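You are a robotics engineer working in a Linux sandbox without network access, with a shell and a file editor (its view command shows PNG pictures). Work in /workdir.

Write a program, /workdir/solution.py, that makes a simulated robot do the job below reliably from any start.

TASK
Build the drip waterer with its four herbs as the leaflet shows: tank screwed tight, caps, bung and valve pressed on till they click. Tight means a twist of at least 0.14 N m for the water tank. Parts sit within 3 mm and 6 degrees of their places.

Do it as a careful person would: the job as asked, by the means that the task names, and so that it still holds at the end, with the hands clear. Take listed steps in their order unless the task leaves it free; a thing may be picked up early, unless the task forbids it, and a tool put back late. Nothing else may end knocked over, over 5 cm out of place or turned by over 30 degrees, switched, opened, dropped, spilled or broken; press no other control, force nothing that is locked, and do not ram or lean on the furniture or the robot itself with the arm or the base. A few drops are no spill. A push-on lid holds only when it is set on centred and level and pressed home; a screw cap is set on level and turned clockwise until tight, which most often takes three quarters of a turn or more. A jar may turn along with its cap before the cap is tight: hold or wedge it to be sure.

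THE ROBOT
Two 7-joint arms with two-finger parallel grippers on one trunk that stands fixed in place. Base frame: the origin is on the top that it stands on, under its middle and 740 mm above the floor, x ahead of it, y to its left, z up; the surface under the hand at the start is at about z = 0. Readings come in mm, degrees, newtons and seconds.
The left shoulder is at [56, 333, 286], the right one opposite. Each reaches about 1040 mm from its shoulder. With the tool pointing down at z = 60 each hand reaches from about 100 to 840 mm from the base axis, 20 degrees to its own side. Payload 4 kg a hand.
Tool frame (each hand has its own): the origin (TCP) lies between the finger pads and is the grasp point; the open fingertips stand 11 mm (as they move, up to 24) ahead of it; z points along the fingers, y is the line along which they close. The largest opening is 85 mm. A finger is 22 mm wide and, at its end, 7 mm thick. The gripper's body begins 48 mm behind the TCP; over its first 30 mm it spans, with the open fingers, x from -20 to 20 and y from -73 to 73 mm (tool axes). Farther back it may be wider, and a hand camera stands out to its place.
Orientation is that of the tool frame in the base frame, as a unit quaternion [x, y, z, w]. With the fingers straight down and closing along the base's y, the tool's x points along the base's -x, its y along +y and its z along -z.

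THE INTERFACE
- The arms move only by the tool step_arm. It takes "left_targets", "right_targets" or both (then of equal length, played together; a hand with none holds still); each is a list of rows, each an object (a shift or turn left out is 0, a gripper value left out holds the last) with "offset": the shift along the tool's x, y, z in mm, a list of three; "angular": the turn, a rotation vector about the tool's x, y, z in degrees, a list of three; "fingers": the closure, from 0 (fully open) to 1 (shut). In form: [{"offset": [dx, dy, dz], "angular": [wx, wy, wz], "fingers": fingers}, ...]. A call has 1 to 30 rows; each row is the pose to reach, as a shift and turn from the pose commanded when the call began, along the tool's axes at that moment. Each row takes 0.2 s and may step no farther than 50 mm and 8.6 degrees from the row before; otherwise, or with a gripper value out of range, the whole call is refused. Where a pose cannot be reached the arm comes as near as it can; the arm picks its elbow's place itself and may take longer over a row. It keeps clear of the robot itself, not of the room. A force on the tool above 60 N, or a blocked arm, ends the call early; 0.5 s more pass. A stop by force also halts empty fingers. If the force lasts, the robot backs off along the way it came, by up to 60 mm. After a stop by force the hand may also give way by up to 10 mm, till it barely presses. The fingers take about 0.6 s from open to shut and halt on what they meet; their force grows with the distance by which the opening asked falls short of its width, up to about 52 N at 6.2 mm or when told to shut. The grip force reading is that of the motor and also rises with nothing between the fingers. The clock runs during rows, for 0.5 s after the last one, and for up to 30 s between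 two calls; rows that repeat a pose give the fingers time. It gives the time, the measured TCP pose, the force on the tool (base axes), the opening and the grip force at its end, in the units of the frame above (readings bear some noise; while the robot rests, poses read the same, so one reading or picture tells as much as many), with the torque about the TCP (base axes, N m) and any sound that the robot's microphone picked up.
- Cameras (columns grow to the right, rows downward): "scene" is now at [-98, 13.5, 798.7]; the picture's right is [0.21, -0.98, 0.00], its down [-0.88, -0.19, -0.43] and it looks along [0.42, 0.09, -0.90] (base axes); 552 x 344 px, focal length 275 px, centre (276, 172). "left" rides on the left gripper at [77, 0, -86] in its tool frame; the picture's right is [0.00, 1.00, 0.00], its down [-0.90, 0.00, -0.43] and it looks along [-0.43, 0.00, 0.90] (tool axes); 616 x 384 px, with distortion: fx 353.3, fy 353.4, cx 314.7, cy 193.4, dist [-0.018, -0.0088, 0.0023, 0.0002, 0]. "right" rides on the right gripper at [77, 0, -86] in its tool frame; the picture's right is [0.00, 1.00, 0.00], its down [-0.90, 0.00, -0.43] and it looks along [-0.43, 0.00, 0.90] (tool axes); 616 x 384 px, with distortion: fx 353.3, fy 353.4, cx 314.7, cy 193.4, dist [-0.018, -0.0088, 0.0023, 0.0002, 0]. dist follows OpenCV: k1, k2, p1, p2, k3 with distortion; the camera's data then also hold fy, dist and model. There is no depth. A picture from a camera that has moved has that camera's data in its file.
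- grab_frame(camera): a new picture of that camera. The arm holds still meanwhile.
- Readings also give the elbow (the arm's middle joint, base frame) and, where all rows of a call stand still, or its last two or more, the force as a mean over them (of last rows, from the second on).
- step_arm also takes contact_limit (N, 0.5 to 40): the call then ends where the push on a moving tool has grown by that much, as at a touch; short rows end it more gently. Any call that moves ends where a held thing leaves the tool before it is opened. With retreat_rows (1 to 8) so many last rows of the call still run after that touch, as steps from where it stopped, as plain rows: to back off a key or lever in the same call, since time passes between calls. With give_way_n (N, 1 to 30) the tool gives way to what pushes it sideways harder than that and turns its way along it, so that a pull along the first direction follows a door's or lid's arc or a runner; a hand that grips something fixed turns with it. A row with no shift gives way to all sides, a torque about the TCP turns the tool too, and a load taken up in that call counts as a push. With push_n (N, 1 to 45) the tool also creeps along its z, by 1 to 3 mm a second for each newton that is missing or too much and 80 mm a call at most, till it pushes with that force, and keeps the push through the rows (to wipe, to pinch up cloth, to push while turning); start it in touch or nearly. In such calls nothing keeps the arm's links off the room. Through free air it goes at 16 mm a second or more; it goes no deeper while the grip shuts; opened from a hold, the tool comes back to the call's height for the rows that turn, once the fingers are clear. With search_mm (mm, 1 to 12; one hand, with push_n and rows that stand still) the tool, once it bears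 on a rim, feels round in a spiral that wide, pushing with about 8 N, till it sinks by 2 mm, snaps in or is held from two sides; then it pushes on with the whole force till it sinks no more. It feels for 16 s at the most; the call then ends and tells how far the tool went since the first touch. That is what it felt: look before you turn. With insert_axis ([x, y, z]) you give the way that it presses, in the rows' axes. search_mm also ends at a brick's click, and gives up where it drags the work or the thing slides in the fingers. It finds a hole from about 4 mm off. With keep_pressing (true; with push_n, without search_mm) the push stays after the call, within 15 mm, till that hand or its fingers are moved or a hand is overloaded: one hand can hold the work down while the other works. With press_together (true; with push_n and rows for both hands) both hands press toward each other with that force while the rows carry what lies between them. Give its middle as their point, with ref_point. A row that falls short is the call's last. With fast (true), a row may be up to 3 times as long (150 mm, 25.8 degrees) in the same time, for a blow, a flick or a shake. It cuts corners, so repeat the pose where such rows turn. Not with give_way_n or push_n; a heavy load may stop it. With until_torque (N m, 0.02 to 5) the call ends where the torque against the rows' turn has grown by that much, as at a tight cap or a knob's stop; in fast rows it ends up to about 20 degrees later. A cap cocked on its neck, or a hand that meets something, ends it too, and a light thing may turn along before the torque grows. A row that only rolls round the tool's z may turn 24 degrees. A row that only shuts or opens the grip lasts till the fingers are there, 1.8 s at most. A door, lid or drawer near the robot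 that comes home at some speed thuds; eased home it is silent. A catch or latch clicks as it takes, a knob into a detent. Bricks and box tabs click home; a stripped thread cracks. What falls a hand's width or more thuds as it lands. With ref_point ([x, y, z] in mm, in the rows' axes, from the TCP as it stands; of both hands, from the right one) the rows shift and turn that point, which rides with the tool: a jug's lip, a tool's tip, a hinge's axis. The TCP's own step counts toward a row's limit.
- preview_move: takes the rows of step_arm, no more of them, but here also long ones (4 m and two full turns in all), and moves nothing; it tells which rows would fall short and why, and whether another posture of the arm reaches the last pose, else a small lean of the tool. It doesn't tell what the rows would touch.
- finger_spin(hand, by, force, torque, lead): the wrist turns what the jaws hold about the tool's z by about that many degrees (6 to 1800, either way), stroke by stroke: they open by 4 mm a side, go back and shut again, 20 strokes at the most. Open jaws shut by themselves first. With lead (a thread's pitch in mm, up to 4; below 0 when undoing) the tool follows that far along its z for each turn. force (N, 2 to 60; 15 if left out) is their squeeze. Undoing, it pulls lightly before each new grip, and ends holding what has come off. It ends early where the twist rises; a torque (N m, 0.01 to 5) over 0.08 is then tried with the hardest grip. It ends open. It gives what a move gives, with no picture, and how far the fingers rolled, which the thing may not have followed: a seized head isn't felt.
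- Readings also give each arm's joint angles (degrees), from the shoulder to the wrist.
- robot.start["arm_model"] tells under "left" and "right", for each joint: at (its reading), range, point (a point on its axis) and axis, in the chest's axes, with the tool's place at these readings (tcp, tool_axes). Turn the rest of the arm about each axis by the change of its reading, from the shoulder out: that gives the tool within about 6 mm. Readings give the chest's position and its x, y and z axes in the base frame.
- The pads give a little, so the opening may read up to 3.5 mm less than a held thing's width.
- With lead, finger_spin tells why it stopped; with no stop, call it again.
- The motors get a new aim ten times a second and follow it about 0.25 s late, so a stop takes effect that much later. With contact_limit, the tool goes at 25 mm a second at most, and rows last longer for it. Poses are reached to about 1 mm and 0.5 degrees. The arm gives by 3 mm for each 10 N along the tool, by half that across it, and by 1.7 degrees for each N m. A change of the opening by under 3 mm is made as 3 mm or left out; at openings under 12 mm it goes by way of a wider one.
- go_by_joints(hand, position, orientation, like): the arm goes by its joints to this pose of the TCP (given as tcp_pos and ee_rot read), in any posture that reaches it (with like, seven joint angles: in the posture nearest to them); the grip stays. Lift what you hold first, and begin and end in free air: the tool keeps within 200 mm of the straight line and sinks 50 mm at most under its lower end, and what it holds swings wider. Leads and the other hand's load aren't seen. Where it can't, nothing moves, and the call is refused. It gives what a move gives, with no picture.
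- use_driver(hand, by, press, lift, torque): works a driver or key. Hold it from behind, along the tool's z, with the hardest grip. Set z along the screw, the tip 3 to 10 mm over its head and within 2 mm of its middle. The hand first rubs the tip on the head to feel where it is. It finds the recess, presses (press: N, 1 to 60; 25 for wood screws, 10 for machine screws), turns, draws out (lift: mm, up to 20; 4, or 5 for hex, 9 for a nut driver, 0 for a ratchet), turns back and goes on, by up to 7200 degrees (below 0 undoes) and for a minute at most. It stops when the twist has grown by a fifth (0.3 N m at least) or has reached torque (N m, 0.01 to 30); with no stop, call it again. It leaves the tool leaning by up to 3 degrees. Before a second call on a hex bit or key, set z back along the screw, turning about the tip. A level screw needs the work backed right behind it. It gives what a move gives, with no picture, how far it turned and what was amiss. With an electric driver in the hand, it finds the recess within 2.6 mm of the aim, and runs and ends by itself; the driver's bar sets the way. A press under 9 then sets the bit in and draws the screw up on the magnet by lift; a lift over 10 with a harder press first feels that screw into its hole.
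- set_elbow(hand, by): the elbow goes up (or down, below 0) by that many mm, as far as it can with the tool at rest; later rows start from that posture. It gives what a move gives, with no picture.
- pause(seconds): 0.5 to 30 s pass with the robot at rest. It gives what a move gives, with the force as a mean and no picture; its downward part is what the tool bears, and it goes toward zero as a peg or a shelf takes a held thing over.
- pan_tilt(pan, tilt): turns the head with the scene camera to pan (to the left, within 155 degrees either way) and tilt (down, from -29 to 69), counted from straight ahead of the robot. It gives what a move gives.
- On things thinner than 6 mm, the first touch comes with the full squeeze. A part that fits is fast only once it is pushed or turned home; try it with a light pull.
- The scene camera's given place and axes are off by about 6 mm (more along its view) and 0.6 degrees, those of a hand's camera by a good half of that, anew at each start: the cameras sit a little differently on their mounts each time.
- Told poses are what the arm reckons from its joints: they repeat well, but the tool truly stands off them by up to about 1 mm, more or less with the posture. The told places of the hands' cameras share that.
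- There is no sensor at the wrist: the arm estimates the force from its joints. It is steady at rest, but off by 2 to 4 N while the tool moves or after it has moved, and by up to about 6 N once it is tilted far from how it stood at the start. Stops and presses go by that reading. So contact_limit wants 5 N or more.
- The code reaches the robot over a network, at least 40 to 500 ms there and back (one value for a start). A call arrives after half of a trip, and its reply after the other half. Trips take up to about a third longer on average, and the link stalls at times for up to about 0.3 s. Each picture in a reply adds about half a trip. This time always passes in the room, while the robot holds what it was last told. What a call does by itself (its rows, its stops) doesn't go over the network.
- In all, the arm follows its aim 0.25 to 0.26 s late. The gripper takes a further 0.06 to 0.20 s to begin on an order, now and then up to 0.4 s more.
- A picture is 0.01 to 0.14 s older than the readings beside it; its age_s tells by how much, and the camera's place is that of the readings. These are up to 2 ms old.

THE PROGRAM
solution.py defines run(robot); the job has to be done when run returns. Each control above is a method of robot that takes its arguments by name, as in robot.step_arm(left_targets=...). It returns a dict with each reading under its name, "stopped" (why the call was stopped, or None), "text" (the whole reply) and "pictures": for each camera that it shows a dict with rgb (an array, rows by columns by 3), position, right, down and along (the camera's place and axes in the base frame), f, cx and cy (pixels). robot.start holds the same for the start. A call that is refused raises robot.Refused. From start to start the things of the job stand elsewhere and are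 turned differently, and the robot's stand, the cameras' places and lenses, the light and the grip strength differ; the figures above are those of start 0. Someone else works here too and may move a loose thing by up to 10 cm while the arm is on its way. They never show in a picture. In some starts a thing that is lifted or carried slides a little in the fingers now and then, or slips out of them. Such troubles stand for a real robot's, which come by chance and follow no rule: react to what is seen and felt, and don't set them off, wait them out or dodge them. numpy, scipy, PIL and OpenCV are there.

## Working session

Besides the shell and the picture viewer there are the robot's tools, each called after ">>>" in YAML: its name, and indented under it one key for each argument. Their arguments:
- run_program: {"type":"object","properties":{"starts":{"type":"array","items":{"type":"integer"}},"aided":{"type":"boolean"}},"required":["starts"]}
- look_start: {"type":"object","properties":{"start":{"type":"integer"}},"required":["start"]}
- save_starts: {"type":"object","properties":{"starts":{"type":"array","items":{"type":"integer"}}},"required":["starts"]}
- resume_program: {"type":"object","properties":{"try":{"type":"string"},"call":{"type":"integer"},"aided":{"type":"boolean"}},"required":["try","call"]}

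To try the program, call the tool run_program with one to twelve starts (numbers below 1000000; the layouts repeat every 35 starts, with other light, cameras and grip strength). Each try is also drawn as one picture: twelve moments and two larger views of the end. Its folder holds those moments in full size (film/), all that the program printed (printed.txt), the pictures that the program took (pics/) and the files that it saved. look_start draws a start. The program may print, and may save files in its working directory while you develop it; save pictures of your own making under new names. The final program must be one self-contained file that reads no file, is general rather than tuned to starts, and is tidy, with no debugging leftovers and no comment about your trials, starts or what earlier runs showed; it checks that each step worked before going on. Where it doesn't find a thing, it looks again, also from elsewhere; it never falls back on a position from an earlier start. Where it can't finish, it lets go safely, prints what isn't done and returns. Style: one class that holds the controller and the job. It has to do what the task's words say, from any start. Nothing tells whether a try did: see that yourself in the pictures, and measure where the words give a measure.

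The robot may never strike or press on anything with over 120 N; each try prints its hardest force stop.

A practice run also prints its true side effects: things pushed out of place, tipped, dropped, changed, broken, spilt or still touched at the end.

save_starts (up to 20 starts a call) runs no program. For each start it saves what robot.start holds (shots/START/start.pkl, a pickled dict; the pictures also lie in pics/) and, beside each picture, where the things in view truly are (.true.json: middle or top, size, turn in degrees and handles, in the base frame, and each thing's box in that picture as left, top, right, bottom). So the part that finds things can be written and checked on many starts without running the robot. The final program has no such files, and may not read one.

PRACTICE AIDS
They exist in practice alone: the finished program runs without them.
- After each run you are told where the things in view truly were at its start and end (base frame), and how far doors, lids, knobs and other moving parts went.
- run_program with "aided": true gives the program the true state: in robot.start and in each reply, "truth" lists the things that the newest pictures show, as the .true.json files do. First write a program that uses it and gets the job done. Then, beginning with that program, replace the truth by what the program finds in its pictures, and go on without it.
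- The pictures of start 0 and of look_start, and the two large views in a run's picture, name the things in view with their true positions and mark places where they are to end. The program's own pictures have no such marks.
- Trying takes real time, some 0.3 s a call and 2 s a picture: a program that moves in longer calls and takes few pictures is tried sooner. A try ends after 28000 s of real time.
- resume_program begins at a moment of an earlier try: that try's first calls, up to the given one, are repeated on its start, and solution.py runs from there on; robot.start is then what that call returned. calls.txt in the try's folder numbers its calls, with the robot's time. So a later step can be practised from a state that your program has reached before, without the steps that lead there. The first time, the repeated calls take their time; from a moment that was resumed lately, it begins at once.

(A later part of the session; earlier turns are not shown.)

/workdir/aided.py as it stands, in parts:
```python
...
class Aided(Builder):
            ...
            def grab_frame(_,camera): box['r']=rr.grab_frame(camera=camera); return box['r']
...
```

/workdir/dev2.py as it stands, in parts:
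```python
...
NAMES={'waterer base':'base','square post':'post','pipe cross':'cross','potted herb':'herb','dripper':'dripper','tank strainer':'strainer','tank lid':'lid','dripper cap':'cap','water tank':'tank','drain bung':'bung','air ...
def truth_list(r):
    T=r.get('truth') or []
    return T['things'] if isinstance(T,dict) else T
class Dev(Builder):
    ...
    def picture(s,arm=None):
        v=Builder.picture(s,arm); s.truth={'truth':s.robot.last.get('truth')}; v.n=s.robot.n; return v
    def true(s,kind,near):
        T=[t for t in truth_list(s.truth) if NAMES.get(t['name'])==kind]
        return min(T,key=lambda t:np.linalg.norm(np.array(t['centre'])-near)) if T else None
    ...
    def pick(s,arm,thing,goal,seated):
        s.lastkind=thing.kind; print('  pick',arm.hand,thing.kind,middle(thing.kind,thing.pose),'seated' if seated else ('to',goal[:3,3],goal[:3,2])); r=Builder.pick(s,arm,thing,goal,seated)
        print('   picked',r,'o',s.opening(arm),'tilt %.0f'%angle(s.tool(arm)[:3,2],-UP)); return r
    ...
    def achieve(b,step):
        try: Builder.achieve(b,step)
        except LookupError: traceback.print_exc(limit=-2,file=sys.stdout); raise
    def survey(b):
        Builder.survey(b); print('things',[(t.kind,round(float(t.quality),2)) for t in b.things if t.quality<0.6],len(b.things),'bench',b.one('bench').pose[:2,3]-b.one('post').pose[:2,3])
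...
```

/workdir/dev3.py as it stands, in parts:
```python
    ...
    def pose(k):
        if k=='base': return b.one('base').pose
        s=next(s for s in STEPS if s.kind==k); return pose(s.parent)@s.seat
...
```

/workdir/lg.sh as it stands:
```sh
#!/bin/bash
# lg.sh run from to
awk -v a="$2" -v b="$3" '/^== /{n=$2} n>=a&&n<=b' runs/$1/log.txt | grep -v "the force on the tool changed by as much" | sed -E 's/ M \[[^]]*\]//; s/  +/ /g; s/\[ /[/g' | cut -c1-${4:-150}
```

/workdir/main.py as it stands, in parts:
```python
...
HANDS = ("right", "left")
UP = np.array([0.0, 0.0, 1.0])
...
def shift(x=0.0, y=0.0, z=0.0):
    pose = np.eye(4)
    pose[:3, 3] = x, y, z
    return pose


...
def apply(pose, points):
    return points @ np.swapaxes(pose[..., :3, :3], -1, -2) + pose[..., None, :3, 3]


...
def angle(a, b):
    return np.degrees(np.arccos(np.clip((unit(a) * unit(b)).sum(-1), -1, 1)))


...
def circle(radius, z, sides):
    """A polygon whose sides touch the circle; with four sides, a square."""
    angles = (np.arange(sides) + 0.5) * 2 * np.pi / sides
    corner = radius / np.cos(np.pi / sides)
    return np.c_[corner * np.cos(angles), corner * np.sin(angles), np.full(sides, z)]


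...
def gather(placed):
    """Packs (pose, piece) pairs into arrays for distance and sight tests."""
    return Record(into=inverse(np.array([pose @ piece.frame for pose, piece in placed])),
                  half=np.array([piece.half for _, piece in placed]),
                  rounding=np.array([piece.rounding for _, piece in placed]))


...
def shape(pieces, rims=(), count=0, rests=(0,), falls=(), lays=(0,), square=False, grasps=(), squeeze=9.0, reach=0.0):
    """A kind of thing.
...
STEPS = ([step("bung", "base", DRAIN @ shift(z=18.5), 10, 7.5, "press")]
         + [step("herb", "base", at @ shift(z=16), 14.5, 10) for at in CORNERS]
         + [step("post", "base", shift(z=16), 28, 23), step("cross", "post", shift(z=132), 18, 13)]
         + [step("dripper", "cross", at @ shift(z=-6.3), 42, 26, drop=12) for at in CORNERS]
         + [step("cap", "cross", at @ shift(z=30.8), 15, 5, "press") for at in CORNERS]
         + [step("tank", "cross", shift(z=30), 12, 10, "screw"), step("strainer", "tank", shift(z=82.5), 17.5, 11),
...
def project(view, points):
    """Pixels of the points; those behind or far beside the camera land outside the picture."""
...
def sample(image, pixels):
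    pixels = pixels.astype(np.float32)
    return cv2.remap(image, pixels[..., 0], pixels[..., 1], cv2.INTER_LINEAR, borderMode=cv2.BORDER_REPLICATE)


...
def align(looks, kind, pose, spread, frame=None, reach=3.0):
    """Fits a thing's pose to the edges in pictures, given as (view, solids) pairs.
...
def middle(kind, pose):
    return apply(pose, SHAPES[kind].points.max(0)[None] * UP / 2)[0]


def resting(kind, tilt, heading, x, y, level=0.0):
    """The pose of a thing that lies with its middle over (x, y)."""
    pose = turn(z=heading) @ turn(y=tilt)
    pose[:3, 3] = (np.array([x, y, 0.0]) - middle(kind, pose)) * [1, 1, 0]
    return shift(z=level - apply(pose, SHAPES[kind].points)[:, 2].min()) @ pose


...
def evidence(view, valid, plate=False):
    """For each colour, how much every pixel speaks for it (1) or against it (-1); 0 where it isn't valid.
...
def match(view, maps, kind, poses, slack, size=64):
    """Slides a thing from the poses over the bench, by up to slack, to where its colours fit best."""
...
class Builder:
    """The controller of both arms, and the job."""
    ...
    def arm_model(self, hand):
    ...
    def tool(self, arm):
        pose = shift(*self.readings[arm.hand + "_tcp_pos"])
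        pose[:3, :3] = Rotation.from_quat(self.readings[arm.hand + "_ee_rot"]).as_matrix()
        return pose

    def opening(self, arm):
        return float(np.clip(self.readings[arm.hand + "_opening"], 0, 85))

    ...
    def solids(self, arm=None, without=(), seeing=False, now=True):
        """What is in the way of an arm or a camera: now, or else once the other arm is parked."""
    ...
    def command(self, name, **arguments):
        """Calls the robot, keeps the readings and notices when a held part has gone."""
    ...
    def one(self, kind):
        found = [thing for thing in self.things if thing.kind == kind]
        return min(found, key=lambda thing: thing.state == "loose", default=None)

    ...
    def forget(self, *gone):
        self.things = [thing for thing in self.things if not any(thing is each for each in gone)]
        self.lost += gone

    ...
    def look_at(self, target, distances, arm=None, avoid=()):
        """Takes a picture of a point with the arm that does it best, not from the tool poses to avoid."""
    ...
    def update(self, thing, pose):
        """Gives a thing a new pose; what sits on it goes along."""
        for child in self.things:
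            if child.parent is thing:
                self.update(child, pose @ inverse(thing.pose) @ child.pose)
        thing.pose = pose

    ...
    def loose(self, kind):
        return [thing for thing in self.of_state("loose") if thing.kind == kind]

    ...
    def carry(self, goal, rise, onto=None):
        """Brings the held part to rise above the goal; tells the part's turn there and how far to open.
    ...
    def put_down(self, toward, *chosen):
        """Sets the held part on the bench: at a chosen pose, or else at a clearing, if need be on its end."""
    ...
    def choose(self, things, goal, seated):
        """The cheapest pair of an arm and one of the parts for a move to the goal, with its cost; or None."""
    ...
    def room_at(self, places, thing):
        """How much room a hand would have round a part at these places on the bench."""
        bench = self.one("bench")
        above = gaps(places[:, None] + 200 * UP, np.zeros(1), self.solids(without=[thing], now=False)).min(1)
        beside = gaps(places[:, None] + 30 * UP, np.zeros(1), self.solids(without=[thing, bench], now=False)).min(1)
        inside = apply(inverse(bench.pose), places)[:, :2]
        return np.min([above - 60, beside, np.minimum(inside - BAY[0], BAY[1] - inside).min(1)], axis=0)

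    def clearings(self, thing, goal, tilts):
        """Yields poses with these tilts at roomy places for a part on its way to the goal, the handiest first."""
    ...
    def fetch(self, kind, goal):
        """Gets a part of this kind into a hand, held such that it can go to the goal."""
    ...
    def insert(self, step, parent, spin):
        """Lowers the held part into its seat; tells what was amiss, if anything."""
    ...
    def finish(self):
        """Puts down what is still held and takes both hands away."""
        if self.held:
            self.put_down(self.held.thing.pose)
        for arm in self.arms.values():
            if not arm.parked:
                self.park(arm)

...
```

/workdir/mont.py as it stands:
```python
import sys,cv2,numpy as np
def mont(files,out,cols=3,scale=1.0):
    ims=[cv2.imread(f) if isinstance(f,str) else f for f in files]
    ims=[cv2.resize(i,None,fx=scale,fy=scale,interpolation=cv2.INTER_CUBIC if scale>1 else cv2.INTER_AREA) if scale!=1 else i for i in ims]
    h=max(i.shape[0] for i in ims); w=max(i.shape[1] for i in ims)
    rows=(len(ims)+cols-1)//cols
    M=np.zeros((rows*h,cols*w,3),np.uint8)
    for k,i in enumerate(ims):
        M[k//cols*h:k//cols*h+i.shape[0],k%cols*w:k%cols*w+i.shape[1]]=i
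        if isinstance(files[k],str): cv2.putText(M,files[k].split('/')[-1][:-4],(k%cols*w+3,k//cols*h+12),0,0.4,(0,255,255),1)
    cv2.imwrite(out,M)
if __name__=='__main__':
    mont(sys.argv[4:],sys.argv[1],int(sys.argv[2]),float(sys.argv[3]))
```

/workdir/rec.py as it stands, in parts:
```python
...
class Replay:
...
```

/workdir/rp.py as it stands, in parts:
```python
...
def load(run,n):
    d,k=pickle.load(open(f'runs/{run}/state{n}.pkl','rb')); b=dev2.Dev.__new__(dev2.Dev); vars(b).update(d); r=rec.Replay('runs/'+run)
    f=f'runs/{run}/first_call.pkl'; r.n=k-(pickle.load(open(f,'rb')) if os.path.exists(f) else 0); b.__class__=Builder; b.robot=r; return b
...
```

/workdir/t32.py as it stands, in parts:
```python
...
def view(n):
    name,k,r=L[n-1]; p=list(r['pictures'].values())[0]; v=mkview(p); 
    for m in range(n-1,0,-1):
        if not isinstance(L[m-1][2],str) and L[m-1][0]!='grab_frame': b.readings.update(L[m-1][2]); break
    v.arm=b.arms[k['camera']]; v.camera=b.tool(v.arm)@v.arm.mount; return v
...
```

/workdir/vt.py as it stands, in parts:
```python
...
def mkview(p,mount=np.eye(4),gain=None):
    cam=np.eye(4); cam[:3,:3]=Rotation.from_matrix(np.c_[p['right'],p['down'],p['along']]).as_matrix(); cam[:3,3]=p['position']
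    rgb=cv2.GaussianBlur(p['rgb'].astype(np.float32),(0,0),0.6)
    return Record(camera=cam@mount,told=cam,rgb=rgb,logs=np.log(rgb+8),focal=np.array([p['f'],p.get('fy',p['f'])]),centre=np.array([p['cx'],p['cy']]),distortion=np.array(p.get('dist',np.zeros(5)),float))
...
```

View /workdir/tmp/a.png

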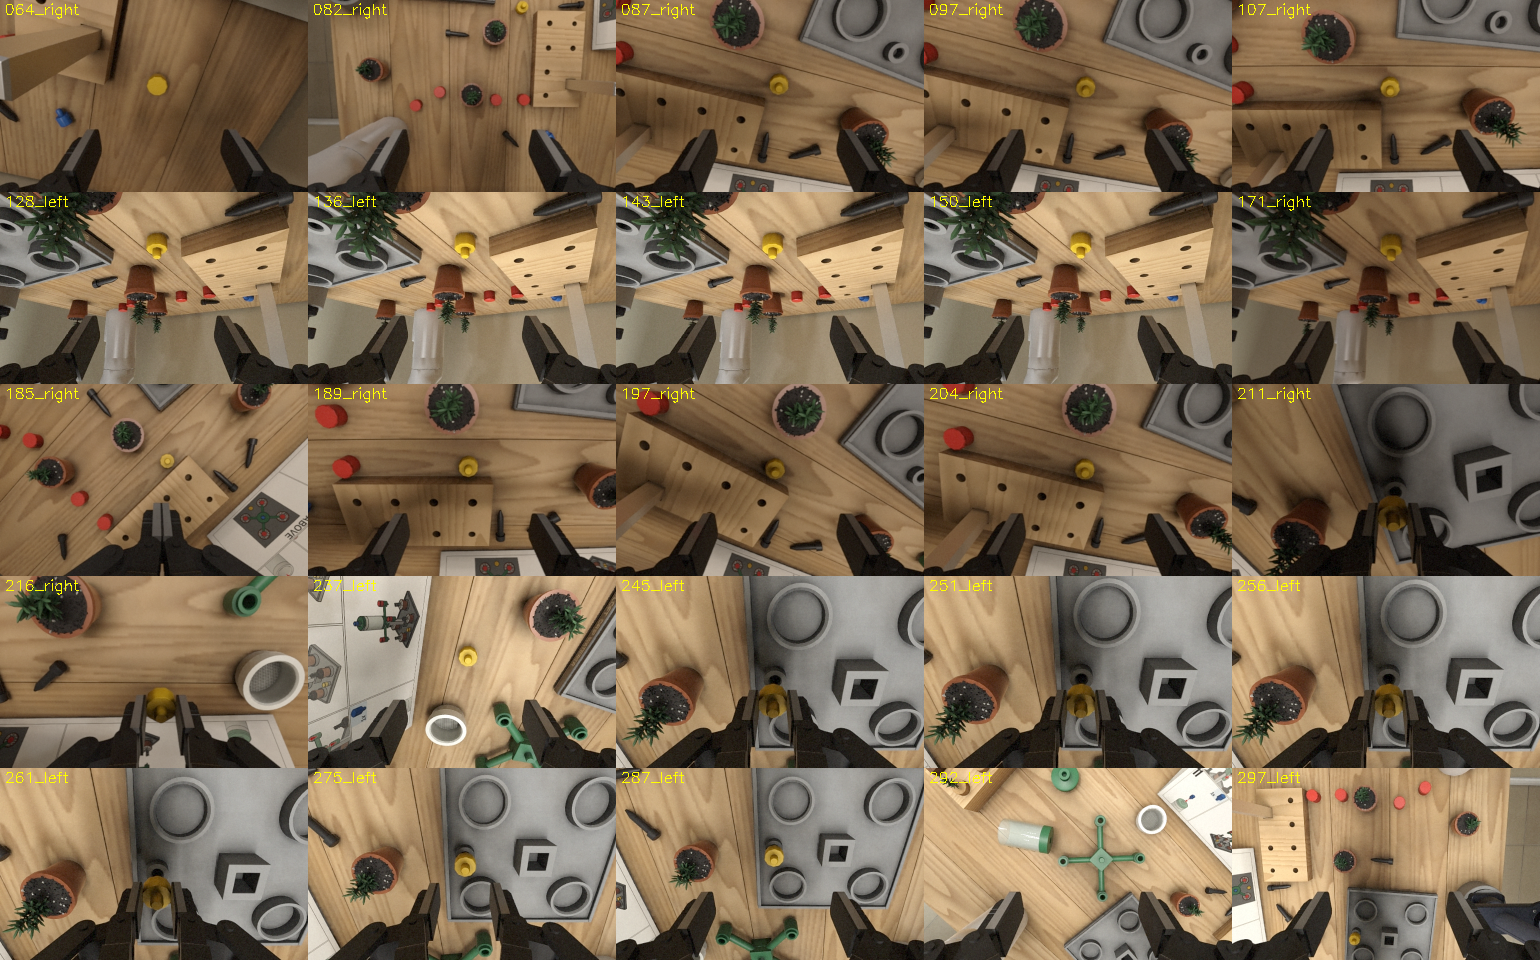

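```bash
cd /workdir && sed -n '52,95p' runs/040_start102/calls.txt | tr '\n' ';'; cat rec.py rp.py; ./lg.sh 041_start102 0 0 | head -20
```

```text
52 91.8 s step_arm;53 95.6 s step_arm;54 97.1 s step_arm;55 99.3 s step_arm;56 100.7 s go_by_joints;57 102.1 s go_by_joints;58 103.4 s go_by_joints;59 105.3 s go_by_joints;60 108.4 s step_arm;61 110.2 s step_arm;62 112.4 s go_by_joints;63 114.1 s go_by_joints;64 115.8 s go_by_joints;65 116.0 s grab_frame;66 121.9 s go_by_joints;67 124.1 s go_by_joints;68 126.2 s go_by_joints;69 126.5 s grab_frame;70 130.5 s step_arm;71 134.2 s step_arm;72 135.8 s step_arm;73 137.7 s step_arm;74 139.9 s step_arm;75 142.0 s go_by_joints;76 143.6 s step_arm;77 143.8 s grab_frame;78 148.4 s step_arm;79 152.2 s step_arm;80 153.9 s step_arm;81 155.7 s step_arm;82 157.8 s step_arm;83 159.9 s go_by_joints;84 161.7 s step_arm;85 161.9 s grab_frame;86 193.5 s go_by_joints;87 194.8 s go_by_joints;88 196.3 s go_by_joints;89 198.3 s go_by_joints;90 199.7 s go_by_joints;91 201.0 s go_by_joints;92 203.0 s go_by_joints;93 205.1 s go_by_joints;94 206.8 s go_by_joints;95 208.6 s go_by_joints;"""records all calls and replies for offline replay"""
import pickle, time
class Rec:
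    def __init__(s,robot,verbose=False):
        s._r=robot; s.start=robot.start; s.Refused=robot.Refused; s._f=open('log.pkl','wb'); pickle.dump(robot.start,s._f); s.n=0; s.verbose=verbose
    def __getattr__(s,name):
        def call(**k):
            s.n+=1
            try: r=getattr(s._r,name)(**k)
            except s.Refused as e:
                pickle.dump((name,k,str(e)),s._f); s._f.flush(); print('   REFUSED',name,str(e)[:200]); raise
            pickle.dump((name,k,r),s._f); s._f.flush(); s.last=r
            std=('left joints','right joints','time_s','left_','right_','chest','head')
            if name!='grab_frame':
                for l in r['text'].split('\n'):
                    if l and not l.startswith(std): print(f'   [{s.n}]',l[:260])
            return r
        return call
def read(path):
    out=[]
    with open(path+'/log.pkl','rb') as f:
        while True:
            try: out.append(pickle.load(f))
            except EOFError: return out[0],out[1:]
class Replay:
    class Refused(Exception): pass
    class End(BaseException): pass
    def __init__(s,path): s.start,s.L=read(path); s.n=0
    def __getattr__(s,name):
        def call(**k):
            if s.n>=len(s.L) or s.L[s.n][0]!=name: raise s.End(f'{s.n} {name}')
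            r=s.L[s.n][2]; s.n+=1
            if isinstance(r,str): raise s.Refused(r)
            return r
        return call
"""replays a logged run from a saved state, offline"""
from vt import *
import dev2, os, sys
def load(run,n):
    d,k=pickle.load(open(f'runs/{run}/state{n}.pkl','rb')); b=dev2.Dev.__new__(dev2.Dev); vars(b).update(d); r=rec.Replay('runs/'+run)
    f=f'runs/{run}/first_call.pkl'; r.n=k-(pickle.load(open(f,'rb')) if os.path.exists(f) else 0); b.__class__=Builder; b.robot=r; return b
def goal_of(b,n): s=STEPS[n]; return shift(z=s.drop)@b.one(s.parent).pose@s.seat
def show(b,view,out='tmp/a.png'):
    cv2.imwrite(out,draw(view,[(t.kind,t.pose) for t in b.of_state('loose')],b.solids(view.arm,b.of_state('loose'),seeing=True),crop=False,size=(1232,768)))
 [21] find_rack rack sup 0.81 n 27 ch [0.4 -1.2 0. 0. 0. -0.4] at [436.2 -155.9 13.5] err None None
 [34] measure_base base sup 0.94 n 658 ch [-1.8 -1.8 0. 0. 0. 1.3] at [203.9 75.1 22. ] err [0.9 -0.9 0. ] (85.0, 0)
things [] 23 bench [267.3 -292.1]
== 0 bung call 45 t 76.1 cpu 12
 pick right bung [548.4 -242. 12.5] seated
 picked True o 23.6 tilt 0
 [59] fit_held bung sup 0.91 n 90 ch [0.1 -0. 0.1 -0. -0.2 -0. ] at [281.3 69. 60.7] err [0.3 0. -0.3] (-126.0, 0)
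 [59] held bung slide [0.1 -0. 0.1 -0. -0.2 -0. ] err [0.3 0. -0.3] 0
 [59] locate base sup 0.91 n 676 ch [-1.4 0.8 0.1 0. 0. 0. ] at [202.4 75.9 22.1] err [-0.6 -0.1 0.1] (85.0, 0)
 left 6.8 | t 106.4 right [280.2, 70.0, 61.6] F [-0.2, 0.6, -0.7] o 23.6
 pushed, left 5.9 | t 108.4 right [280.0, 70.0, 60.7] F [-1.4, -3.3, 12.4] o 23.6
 pressed 20 | t 112.3 right [280.1, 70.1, 59.6] F [-1.9, -5.2, 20.2] o 23.6
 pressed 27 | t 114.2 right [280.5, 70.6, 56.7] F [-1.7, -3.3, 22.5] o 23.6
 [66] heard: snap
 pressed 34 | t 116.2 right [280.6, 71.1, 53.9] F [-2.4, -5.1, 33.3] o 23.6
 eased | t 118.2 right [280.7, 71.1, 53.8] F [-0.5, 0.3, 5.9] o 23.6
 [70] sits bung sup 1.00 n 97 ch [-0.4 0.3 2.2 1.3 -0.5 0. ] at [279.8 69.8 33.2] err [-1.2 -0.2 2.2] (-124.0, 4)
```

```bash
cd /workdir && cat > solution.py <<'E'
import sys; sys.path.insert(0,'/workdir')
import dev2
from dev2 import *
class D(Dev):
    def work(b,steps):
        b.readings.update(b.robot.start); b.arms['right'].parked=False; b.arms['left'].parked=True; b.lasthand='right'
        b.command('pan_tilt',pan=0,tilt=-29); b.robot.grab_frame(camera='scene')
        b.forget(b.one('bung')); return Dev.work(b,steps)
    def confirm(b,view,t):
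        r=Dev.confirm(b,view,t); c=middle(t.kind,t.pose); T=b.true(t.kind,c); print('  confirm',view.n,r,t.kind,c,round(angle(t.pose[:3,2],UP)),T and (T['centre'],T['tilt'])); return r
def run(robot): dev2.run(robot,last=1,resume=('041_start102',0),Dev=D)
E
```

```text
(no output)
```

>>> resume_program:
  try: "040_start102"
  call: 61
  aided: true

```text
start 102: the program ran to its end; ended at 323 s after 93 calls; force stops 1, the hardest at 60 N; side effects: none; picture: runs/042_start102/film.png
truly, at the start (base frame, mm): waterer base middle [203.0, 76.0, 22.0], turned 85.0 degrees; square post middle [462.0, -205.0, 79.0], turned -90.0 degrees; pipe cross middle [319.0, 277.0, 21.0], turned 2.0 degrees; potted herb middle [382.0, 76.0, 42.0], turned -27.0 degrees; dripper middle [345.0, -338.0, 6.0], turned -137.0 degrees; potted herb middle [45.0, -177.0, 42.0], turned -97.0 degrees; dripper middle [219.0, -99.0, 6.0], turned -94.0 degrees; potted herb middle [295.0, -102.0, 42.0], turned 5.0 degrees; dripper middle [460.0, 27.0, 6.0], turned -142.0 degrees; potted herb middle [249.0, -228.0, 42.0], turned 91.0 degrees; dripper middle [463.0, -36.0, 6.0], turned 90.0 degrees; tank strainer middle [453.0, 262.0, 16.0], turned -78.0 degrees; tank lid middle [388.0, 456.0, 15.0], turned -37.0 degrees; dripper cap middle [125.0, -255.0, 10.0], turned 62.0 degrees; dripper cap middle [305.0, -242.0, 10.0], turned -91.0 degrees; dripper cap middle [366.0, -241.0, 10.0], turned -88.0 degrees
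truly, at the end (base frame, mm): waterer base middle [207.0, 106.0, 22.0], turned 60.0 degrees; pipe cross middle [319.0, 277.0, 21.0], turned 2.0 degrees; potted herb middle [382.0, 76.0, 42.0], turned -27.0 degrees; potted herb middle [295.0, -102.0, 42.0], turned 5.0 degrees; dripper middle [460.0, 27.0, 6.0], turned -142.0 degrees; dripper middle [463.0, -36.0, 6.0], turned 90.0 degrees; tank strainer middle [453.0, 262.0, 16.0], turned -78.0 degrees; tank lid middle [388.0, 456.0, 15.0], turned -37.0 degrees
FAILED 0  [('bung', None, ''), ('bung', (28.0, 90), 'P')]
```

```bash
cd /workdir && ./lg.sh 042_start102 0 0 170 | grep -v "fit_held"
```

```text
== 0 bung call 47 t 112.5 cpu 0
 search bung [548.4 -242. 0. ] call 47
 FOUND bung [354.7 -47.4 12.5] 0 true None 63
 pick right bung [354.7 -47.4 12.5] seated
 confirm 68 True bung [353. -44.5 12.5] 0 ([356.0, -44.0, 13.0], 180)
 picked True o 23.6 tilt 0
 [75] held bung SLID [-0.2 -0.1 6.3 -0. -1.8 -0. ] err [-2.3 -1.9 -6.5] 180
 [78] held bung slide [-0.2 0. 0.3 -0. 0. -0. ] err [-2.4 -0.5 -6.6] 178
Trying again, as the bung has slid.
== 0 bung call 81 t 181.0 cpu 13
 pick right bung [427.5 152.5 12.5] seated
 confirm 84 True bung [421.7 152.4 12.5] 0 ([425.0, 153.0, 13.0], 180)
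 picked True o 24.0 tilt 1
 [92] held bung SLID [0.6 -0. 5.3 -0. -2.5 0. ] err [-1.7 -2.1 -5.9] 180
 [92] locate base sup 0.91 n 681 ch [-1.9 0.8 -0.3 0. 0. 0.1] at [202. 75.9 21.7] err [-1. -0.1 -0.3] (85.0, 0)
 left 4.6 | t 204.9 right [279.7, 70.3, 64.0] F [-0.1, 0.3, 1.1] o 24.0
 pushed, left 4.5 | t 206.9 right [279.8, 70.2, 64.0] F [-1.0, -2.6, 11.2] o 24.0
 pressed 20 | t 210.8 right [279.8, 69.9, 63.7] F [-3.6, -7.3, 20.3] o 24.0
 pressed 27 | t 212.8 right [279.8, 69.9, 63.5] F [-4.2, -8.9, 26.4] o 24.0
 pressed 34 | t 214.7 right [279.9, 70.4, 61.5] F [-3.6, -7.1, 32.7] o 24.0
 pressed 40 | t 216.7 right [280.5, 72.1, 53.0] F [-3.6, -5.6, 31.7] o 24.0
 pressed 45 | t 218.6 right [281.1, 73.4, 41.6] F [-3.3, -4.2, 39.7] o 23.6
 eased | t 220.6 right [281.1, 73.3, 41.4] F [0.2, 5.1, 6.3] o 23.6
 [103] stops so far: 1, the hardest at 60 N
 [103] stopped in row 1 (right hand): the force on the tool passed its limit at 60 N (the readings are from after the stop); the commanded pose is now the measured one
 [104] stops so far: 1, the hardest at 60 N
 [105] sits bung sup 0.36 n 97 ch [3.7 -1.9 10.1 0.8 -0.2 0. ] at [283.5 67.8 41.1] err [20.5 34.8 13.1] (155.0, 90)
 [106] stops so far: 1, the hardest at 60 N
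 [107] stops so far: 1, the hardest at 60 N
 [108] sits bung sup 0.40 n 58 ch [2.1 -0. -7.2 1.1 -0.5 0. ] at [281.9 69.7 23.8] err [18.9 36.7 -4.2] (155.0, 90)
 [109] stops so far: 1, the hardest at 60 N
 [110] stops so far: 1, the hardest at 60 N
 [111] sits bung sup 0.24 n 59 ch [0.1 0.1 2.5 -0.4 0.5 0. ] at [279.8 69.8 33.5] err [16.8 36.8 5.5] (155.0, 90)
 [112] stops so far: 1, the hardest at 60 N
 [113] stops so far: 1, the hardest at 60 N
Trying again, as the bung isn't in its seat.
== 0 bung call 114 t 245.0 cpu 19
 search bung [279.7 69.7 0. ] call 114
 [115] stops so far: 1, the hardest at 60 N
 [116] stops so far: 1, the hardest at 60 N
 [118] stops so far: 1, the hardest at 60 N
 [119] stops so far: 1, the hardest at 60 N
 [120] stops so far: 1, the hardest at 60 N
 [121] stops so far: 1, the hardest at 60 N
 [122] stops so far: 1, the hardest at 60 N
 [124] stops so far: 1, the hardest at 60 N
 [125] stops so far: 1, the hardest at 60 N
 [126] stops so far: 1, the hardest at 60 N
 examine bung [263.8 31.4 28.5] 127
 [128] stops so far: 1, the hardest at 60 N
 [130] stops so far: 1, the hardest at 60 N
 perched [264.2 32.2 29.9] 86 support 1.00 | t 286.4 right [320.1, -2.1, 155.9] F [-1.4, 1.7, 2.3] o 21.6
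 FOUND bung [264.2 32.2 29.9] 86 perched true ([263.0, 33.0, 28.0], 90) 131
Trying again, as the bung is out of reach.
== 0 bung call 131 t 286.4 cpu 42
Trying again, as the bung is out of reach.
== 0 bung call 131 t 286.4 cpu 45
Trying again, as the bung is out of reach.
== 0 bung call 131 t 286.4 cpu 49
Trying again, as the bung is out of reach.
== 0 bung call 131 t 286.4 cpu 53
Trying again, as the bung is out of reach.
== 0 bung call 131 t 286.4 cpu 56
Trying again, as the bung is out of reach.
Stopped, as the bung couldn't be fitted. Not fitted: bung.
 [132] stops so far: 1, the hardest at 60 N
 [133] stops so far: 1, the hardest at 60 N
 [134] stops so far: 1, the hardest at 60 N
 [135] stops so far: 1, the hardest at 60 N
 [136] stops so far: 1, the hardest at 60 N
 [137] stops so far: 1, the hardest at 60 N
 [138] stops so far: 1, the hardest at 60 N
```

```bash
cd /workdir && cat vt.py; cat t87.py; ls runs | tail -32 | tr '\n' ' '; df -h /workdir | tail -1
```

```text
from main import *
import main, pickle, lib0
from mont import mont
np.set_printoptions(precision=2,suppress=True,linewidth=200)
def mkview(p,mount=np.eye(4),gain=None):
    cam=np.eye(4); cam[:3,:3]=Rotation.from_matrix(np.c_[p['right'],p['down'],p['along']]).as_matrix(); cam[:3,3]=p['position']
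    rgb=cv2.GaussianBlur(p['rgb'].astype(np.float32),(0,0),0.6)
    return Record(camera=cam@mount,told=cam,rgb=rgb,logs=np.log(rgb+8),focal=np.array([p['f'],p.get('fy',p['f'])]),centre=np.array([p['cx'],p['cy']]),distortion=np.array(p.get('dist',np.zeros(5)),float))
def handsolids(v,w): 
    tool=v.told@inverse(CAMERA); return gather([(tool,f) for f in fingers(w)])
def draw(v,items,solids,crop=True,size=(600,440),pad=14):
    U=[];N=[]
    for kind,pose in items:
        P,n,c=outline(v,kind,pose,solids)
        if len(P): U.append(project(v,apply(pose,P))); N.append(n)
    if not U: U=[np.array([[0,0],[615,383.]])]; N=[np.zeros((2,2))]
    U=np.vstack(U); N=np.vstack(N); H,W=v.rgb.shape[:2]
    lo=np.clip(U.min(0)-pad,0,[W-16,H-14]).astype(int); hi=np.clip(U.max(0)+pad,lo+10,[W,H]).astype(int)
    if not crop: lo=np.array([0,0]); hi=np.array([W,H])
    sc=min(size[0]/(hi-lo)[0],size[1]/(hi-lo)[1])
    im=cv2.resize(np.ascontiguousarray(v.rgb[lo[1]:hi[1],lo[0]:hi[0],::-1]),None,fx=sc,fy=sc,interpolation=cv2.INTER_CUBIC); im=(255*(im.clip(0,255)/255.)**0.65).astype('uint8')
    for u,n in zip(U,N):
        a=(u-lo+0.5)*sc-0.5; cv2.line(im,tuple(a.round().astype(int).tolist()),tuple((a+n*(3 if crop else 0)).round().astype(int).tolist()),(255,255,0),1)
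    return im
import rec
def fits(d):
    st,L=rec.read(d); out=[]
    with open(d+'/fits.pkl','rb') as f:
        while True:
            try: r=pickle.load(f)
            except EOFError: return out
            r.view=mkview(L[r.n-1][2]['pictures'][r.hand]); r.view.camera=r.camera; r.run=d; out.append(r)
def label(im,t): cv2.putText(im,t,(3,14),0,0.45,(0,255,255),1); return im
"""collects the examine episodes of runs into tmp/perch/*.pkl"""
from rp import *
import re,glob
os.makedirs('tmp/perch',exist_ok=True)
for path in sum([glob.glob('runs/'+a) for a in sys.argv[1:]],[]):
    run=path[5:]; lines=open(path+'/log.txt').read().split('\n'); eps=[]; picked=[]
    for l in lines:
        if m:=re.match(r'== (\d+)',l):
            if not eps or int(m[1])!=n: picked=[]
            n=int(m[1])
        if m:=re.match(r'  pick \w+ (\w+) \[([^\]]*)\]',l): picked=picked+[(m[1],np.array(m[2].split(),float))]
        if m:=re.match(r'  examine (\w+) \[([^\]]*)\] (\d+)',l): eps.append((n,m[1],np.array(m[2].split(),float),int(m[3]),picked))
    if not eps: continue
    r=rec.Replay(path); n0=pickle.load(open(path+'/first_call.pkl','rb')) if os.path.exists(path+'/first_call.pkl') else 0
    for n,kind,place,call,picked in eps:
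        d,k=pickle.load(open(f'{path}/state{n}.pkl','rb')); b=Builder.__new__(Builder); vars(b).update(d); b.robot=r; b.lost=[]
        for kd,c in picked: b.forget(*[t for t in b.loose(kd) if np.linalg.norm(middle(kd,t.pose)-c)<25])
        L=[];M=[];T=None
        for j,(name,a,rep) in enumerate(r.L):
            if isinstance(rep,str): continue
            if name!='grab_frame': b.readings.update(rep)
            elif a['camera']!='scene' and j+1+n0>call and len(L)<3:
                r.n=j; v=b.picture(b.arms[a['camera']])
                if np.linalg.norm(project(v,place[None])[0]-[315,145])>40 and len(L): break
                L.append((v,b.solids(v.arm,[b.one('base'),b.one('rack')],seeing=True))); m=b.unexplained(v); M.append({k:np.float16(m[k]) for k in {p.colour for p in SHAPES[kind].pieces}|{'valid','clutter'}}); v.arm=None
                T=next((t for t in dev2.truth_list(rep) if dev2.NAMES.get(t['name'])==kind and np.linalg.norm(t['centre']-place)<70),T)
        print(run,call,kind,place,len(L),T and (T['centre'],T['tilt']))
        pickle.dump((kind,place,L,M,T),open(f'tmp/perch/{run}_{call}.pkl','wb'))
035_start22 035_start37 035_start41 035_start44 036_start0 036_start15 036_start18 036_start2 037_start15 037_start18 037_start2 038_start65 038_start68 038_start69 038_start81 038_start86 038_start87 038_start93 038_start94 038_start95 038_start96 038_start97 038_start98 039_start65 039_start86 039_start93 040_start100 040_start101 040_start102 040_start103 041_start102 042_start102 /dev/vda        252G   11G   71G  14% /
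```

```bash
cd /workdir && cat > dev6.py <<'E'
"""stands small parts on their heads, pictures them, and lets the program recover them"""
import dev2
from dev2 import *
class Flip(Dev):
    kinds=('bung','valve','cap'); recover=True; shots=5
    def confirm(b,view,t):
        r=Dev.confirm(b,view,t); c=middle(t.kind,t.pose); T=b.true(t.kind,c); print('  confirm',view.n,r,t.kind,c,round(angle(t.pose[:3,2],UP)),T and (T['centre'],T['tilt'])); return r
    def move(b,t,tilt):
        for pose in list(b.clearings(t,t.pose,[tilt]))[:16]:
            there=b.choose([t],pose,False)
            if there and b.pick(there[1],t,pose,False): b.put_down(pose,pose); t.misses=dict.fromkeys(HANDS,0); return True
    def work(b,steps):
        b.survey(); out=[]
        for kind in b.kinds:
            try:
                t=max(b.loose(kind),key=lambda t:b.room_at(t.pose[None,:3,3]*[1,1,0],t)[0])
                if abs(t.pose[2,2])>0.9 and not b.move(t,90): continue
                if not b.move(t,180): continue
                tools=[]
                for k in range(b.shots):
                    v=b.look_at(middle(kind,t.pose),[(170,),(200,),(240,)][k%3],avoid=tools)
                    if v: tools=tools[-1:]+[b.tool(v.arm)]
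                T=b.true(kind,middle(kind,t.pose)); print('== 0 flipped',kind,T and (T['centre'],T['tilt']),b.robot.n); out.append((kind,T and T['tilt']))
                if b.recover:
                    others=[x for x in b.loose(kind) if x is not t]
                    for x in others: x.state='fixed'
                    b.forget(t); t0=b.readings['time_s']
                    if kind=='bung': b.achieve(STEPS[0]); out.append(b.true('bung',b.one('bung').pose[:3,3])['centre'][2])
                    else:
                        b.amiss=[]; goal=b.one('base').pose@(shift(z=305) if kind=='valve' else shift(58,58,179)); b.fetch(kind,goal); b.carry(goal,30); b.picture(b.held.arm)
                        out.append(b.true(kind,goal[:3,3])['tilt']); b.put_down(goal)
                    out.append(round(b.readings['time_s']-t0))
            except (RuntimeError,LookupError) as e: print('  trouble',e); out.append(str(e))
        b.drops=out; b.finish(); return False
def run(robot,**k):
    for a,v in k.items(): setattr(Flip,a,v)
    dev2.run(robot,Dev=Flip)
E
printf "import sys; sys.path.insert(0,'/workdir')\nimport dev6\ndef run(robot): dev6.run(robot,recover=False)\n" > solution.py
```

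```text
(no output)
```

>>> run_program:
  starts: [102,65,86,93]
  aided: true

```text
start 102: the program ran to its end; ended at 235 s after 107 calls; force stops 0; side effects: none; picture: runs/043_start102/film.png
truly, at the start (base frame, mm): waterer base middle [203.0, 76.0, 22.0], turned 85.0 degrees; square post middle [462.0, -205.0, 79.0], turned -90.0 degrees; pipe cross middle [319.0, 277.0, 21.0], turned 2.0 degrees; potted herb middle [382.0, 76.0, 42.0], turned -27.0 degrees; dripper middle [345.0, -338.0, 6.0], turned -137.0 degrees; potted herb middle [45.0, -177.0, 42.0], turned -97.0 degrees; dripper middle [219.0, -99.0, 6.0], turned -94.0 degrees; potted herb middle [295.0, -102.0, 42.0], turned 5.0 degrees; dripper middle [460.0, 27.0, 6.0], turned -142.0 degrees; potted herb middle [249.0, -228.0, 42.0], turned 91.0 degrees; dripper middle [463.0, -36.0, 6.0], turned 90.0 degrees; tank strainer middle [453.0, 262.0, 16.0], turned -78.0 degrees; tank lid middle [388.0, 456.0, 15.0], turned -37.0 degrees; dripper cap middle [125.0, -255.0, 10.0], turned 62.0 degrees; dripper cap middle [305.0, -242.0, 10.0], turned -91.0 degrees; dripper cap middle [366.0, -241.0, 10.0], turned -88.0 degrees
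truly, at the end (base frame, mm): waterer base middle [203.0, 76.0, 22.0], turned 85.0 degrees; square post middle [462.0, -205.0, 79.0], turned -90.0 degrees; pipe cross middle [319.0, 277.0, 21.0], turned 2.0 degrees; potted herb middle [382.0, 76.0, 42.0], turned -27.0 degrees; dripper middle [219.0, -99.0, 6.0], turned -94.0 degrees; potted herb middle [295.0, -102.0, 42.0], turned 5.0 degrees; dripper middle [460.0, 27.0, 6.0], turned -142.0 degrees; dripper middle [463.0, -36.0, 6.0], turned 90.0 degrees; tank strainer middle [453.0, 262.0, 16.0], turned -78.0 degrees; dripper cap middle [553.0, -348.0, 13.0], turned 180.0 degrees; dripper cap middle [366.0, -241.0, 10.0], turned -88.0 degrees; water tank middle [243.0, 424.0, 30.0], turned 124.0 degrees; air valve middle [431.0, -326.0, 9.0], turned 123.0 degrees; drain bung middle [278.0, -370.0, 12.0], turned 90.0 degrees; waterer leaflet middle [608.0, 83.0, 133.0], turned -88.0 degrees
FAILED -1  []

start 65: the program ran to its end; ended at 256 s after 131 calls; force stops 0; side effects: none; picture: runs/043_start65/film.png
truly, at the start (base frame, mm): waterer base middle [264.0, -441.0, 22.0], turned -83.0 degrees; square post middle [462.0, -755.0, 79.0], turned -90.0 degrees; pipe cross middle [196.0, -218.0, 21.0], turned -78.0 degrees; potted herb middle [560.0, -771.0, 42.0], turned -171.0 degrees; dripper middle [333.0, -789.0, 6.0], turned 156.0 degrees; potted herb middle [127.0, -711.0, 42.0], turned 19.0 degrees; dripper middle [332.0, -852.0, 6.0], turned -31.0 degrees; potted herb middle [222.0, -635.0, 42.0], turned -163.0 degrees; dripper middle [83.0, -622.0, 6.0], turned 27.0 degrees; potted herb middle [326.0, -699.0, 42.0], turned 54.0 degrees; tank strainer middle [526.0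, -61.0, 16.0], turned 103.0 degrees; tank lid middle [330.0, -237.0, 15.0], turned -172.0 degrees; dripper cap middle [152.0, -884.0, 10.0], turned 103.0 degrees; dripper cap middle [279.0, -855.0, 10.0], turned 175.0 degrees; dripper cap middle [385.0, -881.0, 10.0], turned 155.0 degrees; dripper cap middle [209.0, -738.0, 10.0], turned -37.0 degrees
truly, at the end (base frame, mm): waterer base middle [264.0, -441.0, 22.0], turned -83.0 degrees; pipe cross middle [196.0, -218.0, 21.0], turned -78.0 degrees; tank strainer middle [526.0, -61.0, 16.0], turned 103.0 degrees; tank lid middle [330.0, -237.0, 15.0], turned -172.0 degrees; water tank middle [360.0, -139.0, 30.0], turned -175.0 degrees
FAILED -1  [('cap', 0)]

start 86: the program ran to its end; ended at 254 s after 112 calls; force stops 0; side effects: none; picture: runs/043_start86/film.png
truly, at the start (base frame, mm): waterer base middle [216.0, 64.0, 22.0], turned -90.0 degrees; square post middle [412.0, -255.0, 79.0], turned -90.0 degrees; pipe cross middle [263.0, 285.0, 21.0], turned -90.0 degrees; potted herb middle [265.0, -228.0, 42.0], turned -100.0 degrees; dripper middle [391.0, -7.0, 6.0], turned -111.0 degrees; potted herb middle [143.0, -128.0, 42.0], turned 75.0 degrees; dripper middle [552.0, -213.0, 6.0], turned 145.0 degrees; potted herb middle [253.0, -108.0, 42.0], turned -99.0 degrees; dripper middle [291.0, -166.0, 6.0], turned -100.0 degrees; potted herb middle [267.0, -321.0, 42.0], turned 158.0 degrees; dripper middle [186.0, -254.0, 6.0], turned -102.0 degrees; tank strainer middle [401.0, 420.0, 16.0], turned -122.0 degrees; tank lid middle [389.0, 149.0, 15.0], turned 166.0 degrees; dripper cap middle [30.0, -252.0, 10.0], turned 165.0 degrees; dripper cap middle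 [133.0, -351.0, 10.0], turned -11.0 degrees; dripper cap middle [497.0, -185.0, 10.0], turned 73.0 degrees
truly, at the end (base frame, mm): dripper middle [552.0, -213.0, 6.0], turned 145.0 degrees; dripper cap middle [548.0, -335.0, 13.0], turned -90.0 degrees
FAILED -1  []

start 93: the program ran to its end; ended at 204 s after 95 calls; force stops 0; side effects: none; picture: runs/043_start93/film.png
truly, at the start (base frame, mm): waterer base middle [323.0, 59.0, 22.0], turned -93.0 degrees; square post middle [462.0, -255.0, 79.0], turned -90.0 degrees; pipe cross middle [251.0, 383.0, 21.0], turned -139.0 degrees; potted herb middle [111.0, -87.0, 42.0], turned -15.0 degrees; dripper middle [261.0, -243.0, 6.0], turned -142.0 degrees; potted herb middle [318.0, -149.0, 42.0], turned -124.0 degrees; dripper middle [508.0, -195.0, 6.0], turned 62.0 degrees; potted herb middle [200.0, -152.0, 42.0], turned -134.0 degrees; dripper middle [342.0, -258.0, 6.0], turned -21.0 degrees; potted herb middle [60.0, -177.0, 42.0], turned -90.0 degrees; dripper middle [612.0, -203.0, 6.0], turned 31.0 degrees; tank strainer middle [301.0, 228.0, 16.0], turned -18.0 degrees; tank lid middle [445.0, 304.0, 15.0], turned -64.0 degrees; dripper cap middle [151.0, -383.0, 10.0], turned 77.0 degrees; dripper cap middle [385.0, -376.0, 10.0], turned 88.0 degrees; dripper cap middle [557.0, -288.0, 10.0], turned 154.0 degrees
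truly, at the end (base frame, mm): waterer base middle [323.0, 59.0, 22.0], turned -93.0 degrees; dripper middle [508.0, -195.0, 6.0], turned 62.0 degrees; tank lid middle [445.0, 304.0, 15.0], turned -64.0 degrees; dripper cap middle [557.0, -288.0, 10.0], turned 154.0 degrees; water tank middle [478.0, 432.0, 30.0], turned 70.0 degrees
FAILED -1  []
```

```bash
cd /workdir && for s in 102 65; do grep -v "fit_held\|stops so far" runs/043_start$s/log.txt | sed -E 's/  +/ /g' | cut -c1-170; done
```

```text
 [21] find_rack rack sup 0.88 n 26 ch [ 0.4 -0.5 0. 0. 0. -0.1] at [ 438.7 -155.2 13.5] err None None
 [34] measure_base base sup 0.93 n 659 ch [-1.6 -1.5 0. 0. 0. 1.2] at [203.2 74.3 22. ] err [ 0.2 -1.7 -0. ] (85.0, 0)
things [] 23 bench [ 264.9 -292.8]
 pick right bung [ 547.5 -242.5 12.5] ('to', array([ 265. , -372.5, 11.7]), array([1., 0., 0.]))
 REFUSED go_by_joints it found no way there; nothing moved
 confirm 81 True bung [ 544.7 -239.1 12.5] 0 ([545.0, -241.0, 13.0], 0)
 picked True o 24.0 tilt 30
 [90] held bung slide [-0.1 0. -0.2 -0. 0.1 0. ] err None None
 pick right cap [ 304.8 -244.1 10. ] ('to', array([ 552.5, -357.5, 12.3]), array([0., 1., 0.]))
 confirm 96 True cap [ 305.1 -241.6 10. ] 0 ([305.0, -242.0, 10.0], 0)
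 picked True o 24.8 tilt 60
 [104] held cap slide [ 0.7 0.1 0.1 0. -0.1 0.1] err [-1.2 0.5 0.2] 89
 [33] find_rack rack sup 0.88 n 32 ch [ 0.3 -0.2 0. 0. 0. 0.4] at [ 434.4 -703.8 13.5] err None None
 [40] measure_base base sup 0.99 n 648 ch [-0.9 2.2 0. 0. 0. 0.9] at [ 265.1 -440.5 22. ] err [1.1 0.5 0. ] (-83.0, 0)
things [] 23 bench [ 269.1 -284.2]
 pick right cap [ 150.2 -886.1 10. ] ('to', array([ 142.5, -887.5, 12.3]), array([1., 0., 0.]))
 [68] <genexpr> dripper sup 1.00 n 29 ch [0.5 0.9 0. 0. 0. 0.6] at [ 331.7 -853.2 6.2] err [-0.3 -1.2 0.2] (-31.0, 86)
 confirm 68 True cap [ 151.4 -885.4 10. ] 0 ([152.0, -884.0, 10.0], 0)
 picked True o 24.8 tilt 45
 [76] held cap slide [-0.5 0. -0.2 0. -0.1 -0. ] err [ 0.1 -0.5 -0.1] 90
 pick right cap [ 152.5 -887.5 12.3] ('to', array([ 152.5, -887.5, 20. ]), array([ 0., 0., -1.]))
 [84] <genexpr> dripper sup 0.97 n 35 ch [ 1.1 0.8 0. 0. 0. -1.1] at [ 332.2 -853.2 6.2] err [ 0.2 -1.2 0.2] (-31.0, 86)
 confirm 84 True cap [ 152.1 -888.8 12.3] 90 ([153.0, -888.0, 13.0], 90)
 picked False o 85.0 tilt 45
 pick right cap [ 152.1 -888.8 12.3] ('to', array([ 152.5, -887.5, 20. ]), array([ 0., 0., -1.]))
 confirm 87 True cap [ 152.6 -889.1 12.3] 90 ([153.0, -888.0, 13.0], 90)
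 picked True o 24.8 tilt 45
 [95] held cap slide [ 0.8 0. -0. -0.1 -0.2 0.1] err [-0.9 -0.4 0.6] 2
 [96] stopped in row 4 (right hand): the force on the tool changed by as much as was asked; the commanded pose now lies on the row's line, as far along as the tool got
== 0 flipped cap ([149.0, -886.0, 10.0], 0) 120
```

```bash
cd /workdir && export OMP_NUM_THREADS=1 && cat > t89.py <<'E'
"""collects close views of small parts with truth -> tmp/small.pkl"""
from rp import *
import glob
out=[]
for path in sum([sorted(glob.glob('runs/'+a)) for a in sys.argv[1:]],[]):
    if not os.path.exists(path+'/log.pkl'): continue
    r=rec.Replay(path); b=Builder.__new__(Builder); b.robot=r; b.readings=dict(r.start); b.things=[]; b.held=None
    if 'arm_model' not in b.readings: b.readings['arm_model']=AM
    AM=b.readings['arm_model']; b.arms={h:b.arm_model(h) for h in HANDS}; n=0
    for j,(name,a,rep) in enumerate(r.L):
        if isinstance(rep,str): continue
        if name!='grab_frame': b.readings.update(rep); continue
        if a['camera']=='scene': continue
        arm=b.arms[a['camera']]
        if b.opening(arm)<40: continue
        eye=np.array(rep['pictures'][arm.hand]['position'])
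        T=[t for t in dev2.truth_list(rep) if dev2.NAMES.get(t['name']) in('bung','cap','valve') and t['centre'][2]<16 and np.linalg.norm(t['centre']-eye)<290]
        if not T and arm.trust>0.9: continue
        r.n=j; v=b.picture(arm); v.arm=None
        for t in T:
            u=project(v,np.array([t['centre']],float))[0]
            if abs(u[0]-315)>170 or not 40<u[1]<250: continue
            S=b.solids(arm,seeing=True); v2=Record(**vars(v)); v2.rgb=v.rgb.round().astype(np.uint8); v2.logs=None
            out.append((path[5:],j+1,dev2.NAMES[t['name']],t,v2,S)); n+=1
    print(path,n,end='; ')
pickle.dump(out,open('tmp/small.pkl','wb'))
E
python3 t89.py '038*' '039*' '041*' '042*' '043*'; ls -la tmp/small.pkl
```

```text
runs/038_start65 15; runs/038_start68 12; runs/038_start69 15; runs/038_start81 15; runs/038_start86 11; runs/038_start87 14; runs/038_start93 11; runs/038_start94 11; runs/038_start95 14; runs/038_start96 4; runs/038_start97 13; runs/038_start98 8; runs/039_start65 7; runs/039_start86 5; runs/039_start93 4; runs/041_start102 1; runs/042_start102 2; runs/043_start102 2; runs/043_start65 8; runs/043_start86 1; runs/043_start93 1; -rw-r--r-- 1 agent agent 124539231 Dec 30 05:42 tmp/small.pkl
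```

```bash
cd /workdir && export OMP_NUM_THREADS=1 && cat > t90.py <<'E'
from rp import *
import json
D=pickle.load(open('tmp/small.pkl','rb'))
none=gather([(np.eye(4),MAST[0])])
for n,hand,c in [(87,'right',(356,-44)),(97,'right',(356,-44)),(107,'right',(356,-44)),(128,'left',(356,-44)),(171,'right',(356,-44)),(185,'right',(375,-75)),(189,'right',(375,-75)),(197,'right',(375,-75)),(204,'right',(375,-75)),(237,'left',(425,153))]:
    p=json.load(open(f'runs/040_start102/pics/{n:03d}_{hand}.json')); p['rgb']=cv2.imread(f'runs/040_start102/pics/{n:03d}_{hand}.png')[...,::-1]; v=mkview(p)
    m=evidence(v,np.ones(v.rgb.shape[:2],bool)); f=match(v,m,'bung',[resting('bung',180,0,*c)],50)
    D.append(('040',n,'bung',dict(centre=list(middle('bung',f.pose)),tilt=180,yaw=0),v,none))
def rough(view,kind,pose):
    top=SHAPES[kind].points.max(0)[2]; R={'bung':11,'valve':7.8,'cap':11.5}[kind]
    if angle(pose[:3,2],view.camera[:3,3]-apply(pose,top*UP[None])[0])>62: return None
    P=np.array([circle(r*R,top,12) for r in np.linspace(0.15,0.75,5)]); val=sample(view.logs,project(view,apply(pose,P.reshape(-1,3))).reshape(5,12,2)).reshape(-1,3)
    val=val[:,np.argmax(val.mean(0))] if 0 else val.mean(1)
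    A=np.c_[P.reshape(-1,3)[:,:2],np.ones(60)]; res=val-A@np.linalg.lstsq(A,val,rcond=None)[0]
    return res.std(),val.std()
if __name__=='__main__':
  neg={}
  for run,n,kind,t,v,S in D:
    v.rgb=v.rgb.astype(np.float32); v.logs=np.log(v.rgb+8); m=evidence(v,np.ones(v.rgb.shape[:2],bool))
    if t['tilt']<5 or t['tilt']>175:
        f=align([(v,S)],kind,match(v,m,kind,[resting(kind,0,0,*t['centre'][:2])],10).pose,[3,3,0,0,0,0],reach=4); r=rough(v,kind,f.pose)
        g=align([(v,S)],kind,match(v,m,kind,[resting(kind,180,0,*t['centre'][:2])],10).pose,[3,3,0,0,0,0],reach=4)
        if t['tilt']>175: print(run,n,kind,'UPSIDE-DOWN up %.2f down %.2f'%(f.support,g.support),r and np.round(r,3))
        elif r and f.support>0.7: neg.setdefault(kind,[]).append((*r,f.support,g.support))
  for k,x in neg.items(): print(k,len(x),np.percentile(x,[0,10,50,90,97,100],axis=0).T.round(3).tolist())
E
python3 t90.py
```

```text
042_start102 23 bung UPSIDE-DOWN up 0.98 down 0.97 [0.2 0.3]
042_start102 39 bung UPSIDE-DOWN up 0.91 down 0.94 [0.2 0.2]
040 87 bung UPSIDE-DOWN up 0.95 down 0.98 [0.2 0.3]
040 97 bung UPSIDE-DOWN up 0.94 down 0.98 [0.2 0.3]
040 107 bung UPSIDE-DOWN up 0.93 down 0.97 [0.3 0.3]
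040 128 bung UPSIDE-DOWN up 0.53 down 0.95 [0.4 0.4]
040 171 bung UPSIDE-DOWN up 0.65 down 0.96 [0.3 0.3]
040 185 bung UPSIDE-DOWN up 1.00 down 1.00 [0.1 0.2]
040 189 bung UPSIDE-DOWN up 0.96 down 0.98 [0.2 0.3]
040 197 bung UPSIDE-DOWN up 0.94 down 0.98 [0.3 0.3]
040 204 bung UPSIDE-DOWN up 0.96 down 0.98 [0.2 0.3]
040 237 bung UPSIDE-DOWN up 0.96 down 0.98 [0.4 0.4]
bung 22 [[0.008, 0.01, 0.017, 0.031, 0.039, 0.042], [0.009, 0.017, 0.022, 0.061, 0.077, 0.093], [0.765, 0.803, 0.902, 0.965, 0.975, 0.977], [0.758, 0.764, 0.826, 0.868, 0.883, 0.888]]
cap 114 [[0.006, 0.012, 0.021, 0.033, 0.046, 0.07], [0.009, 0.019, 0.032, 0.062, 0.101, 0.196], [0.727, 0.884, 0.959, 1.0, 1.0, 1.0], [0.5, 0.693, 0.735, 0.764, 0.785, 0.792]]
```

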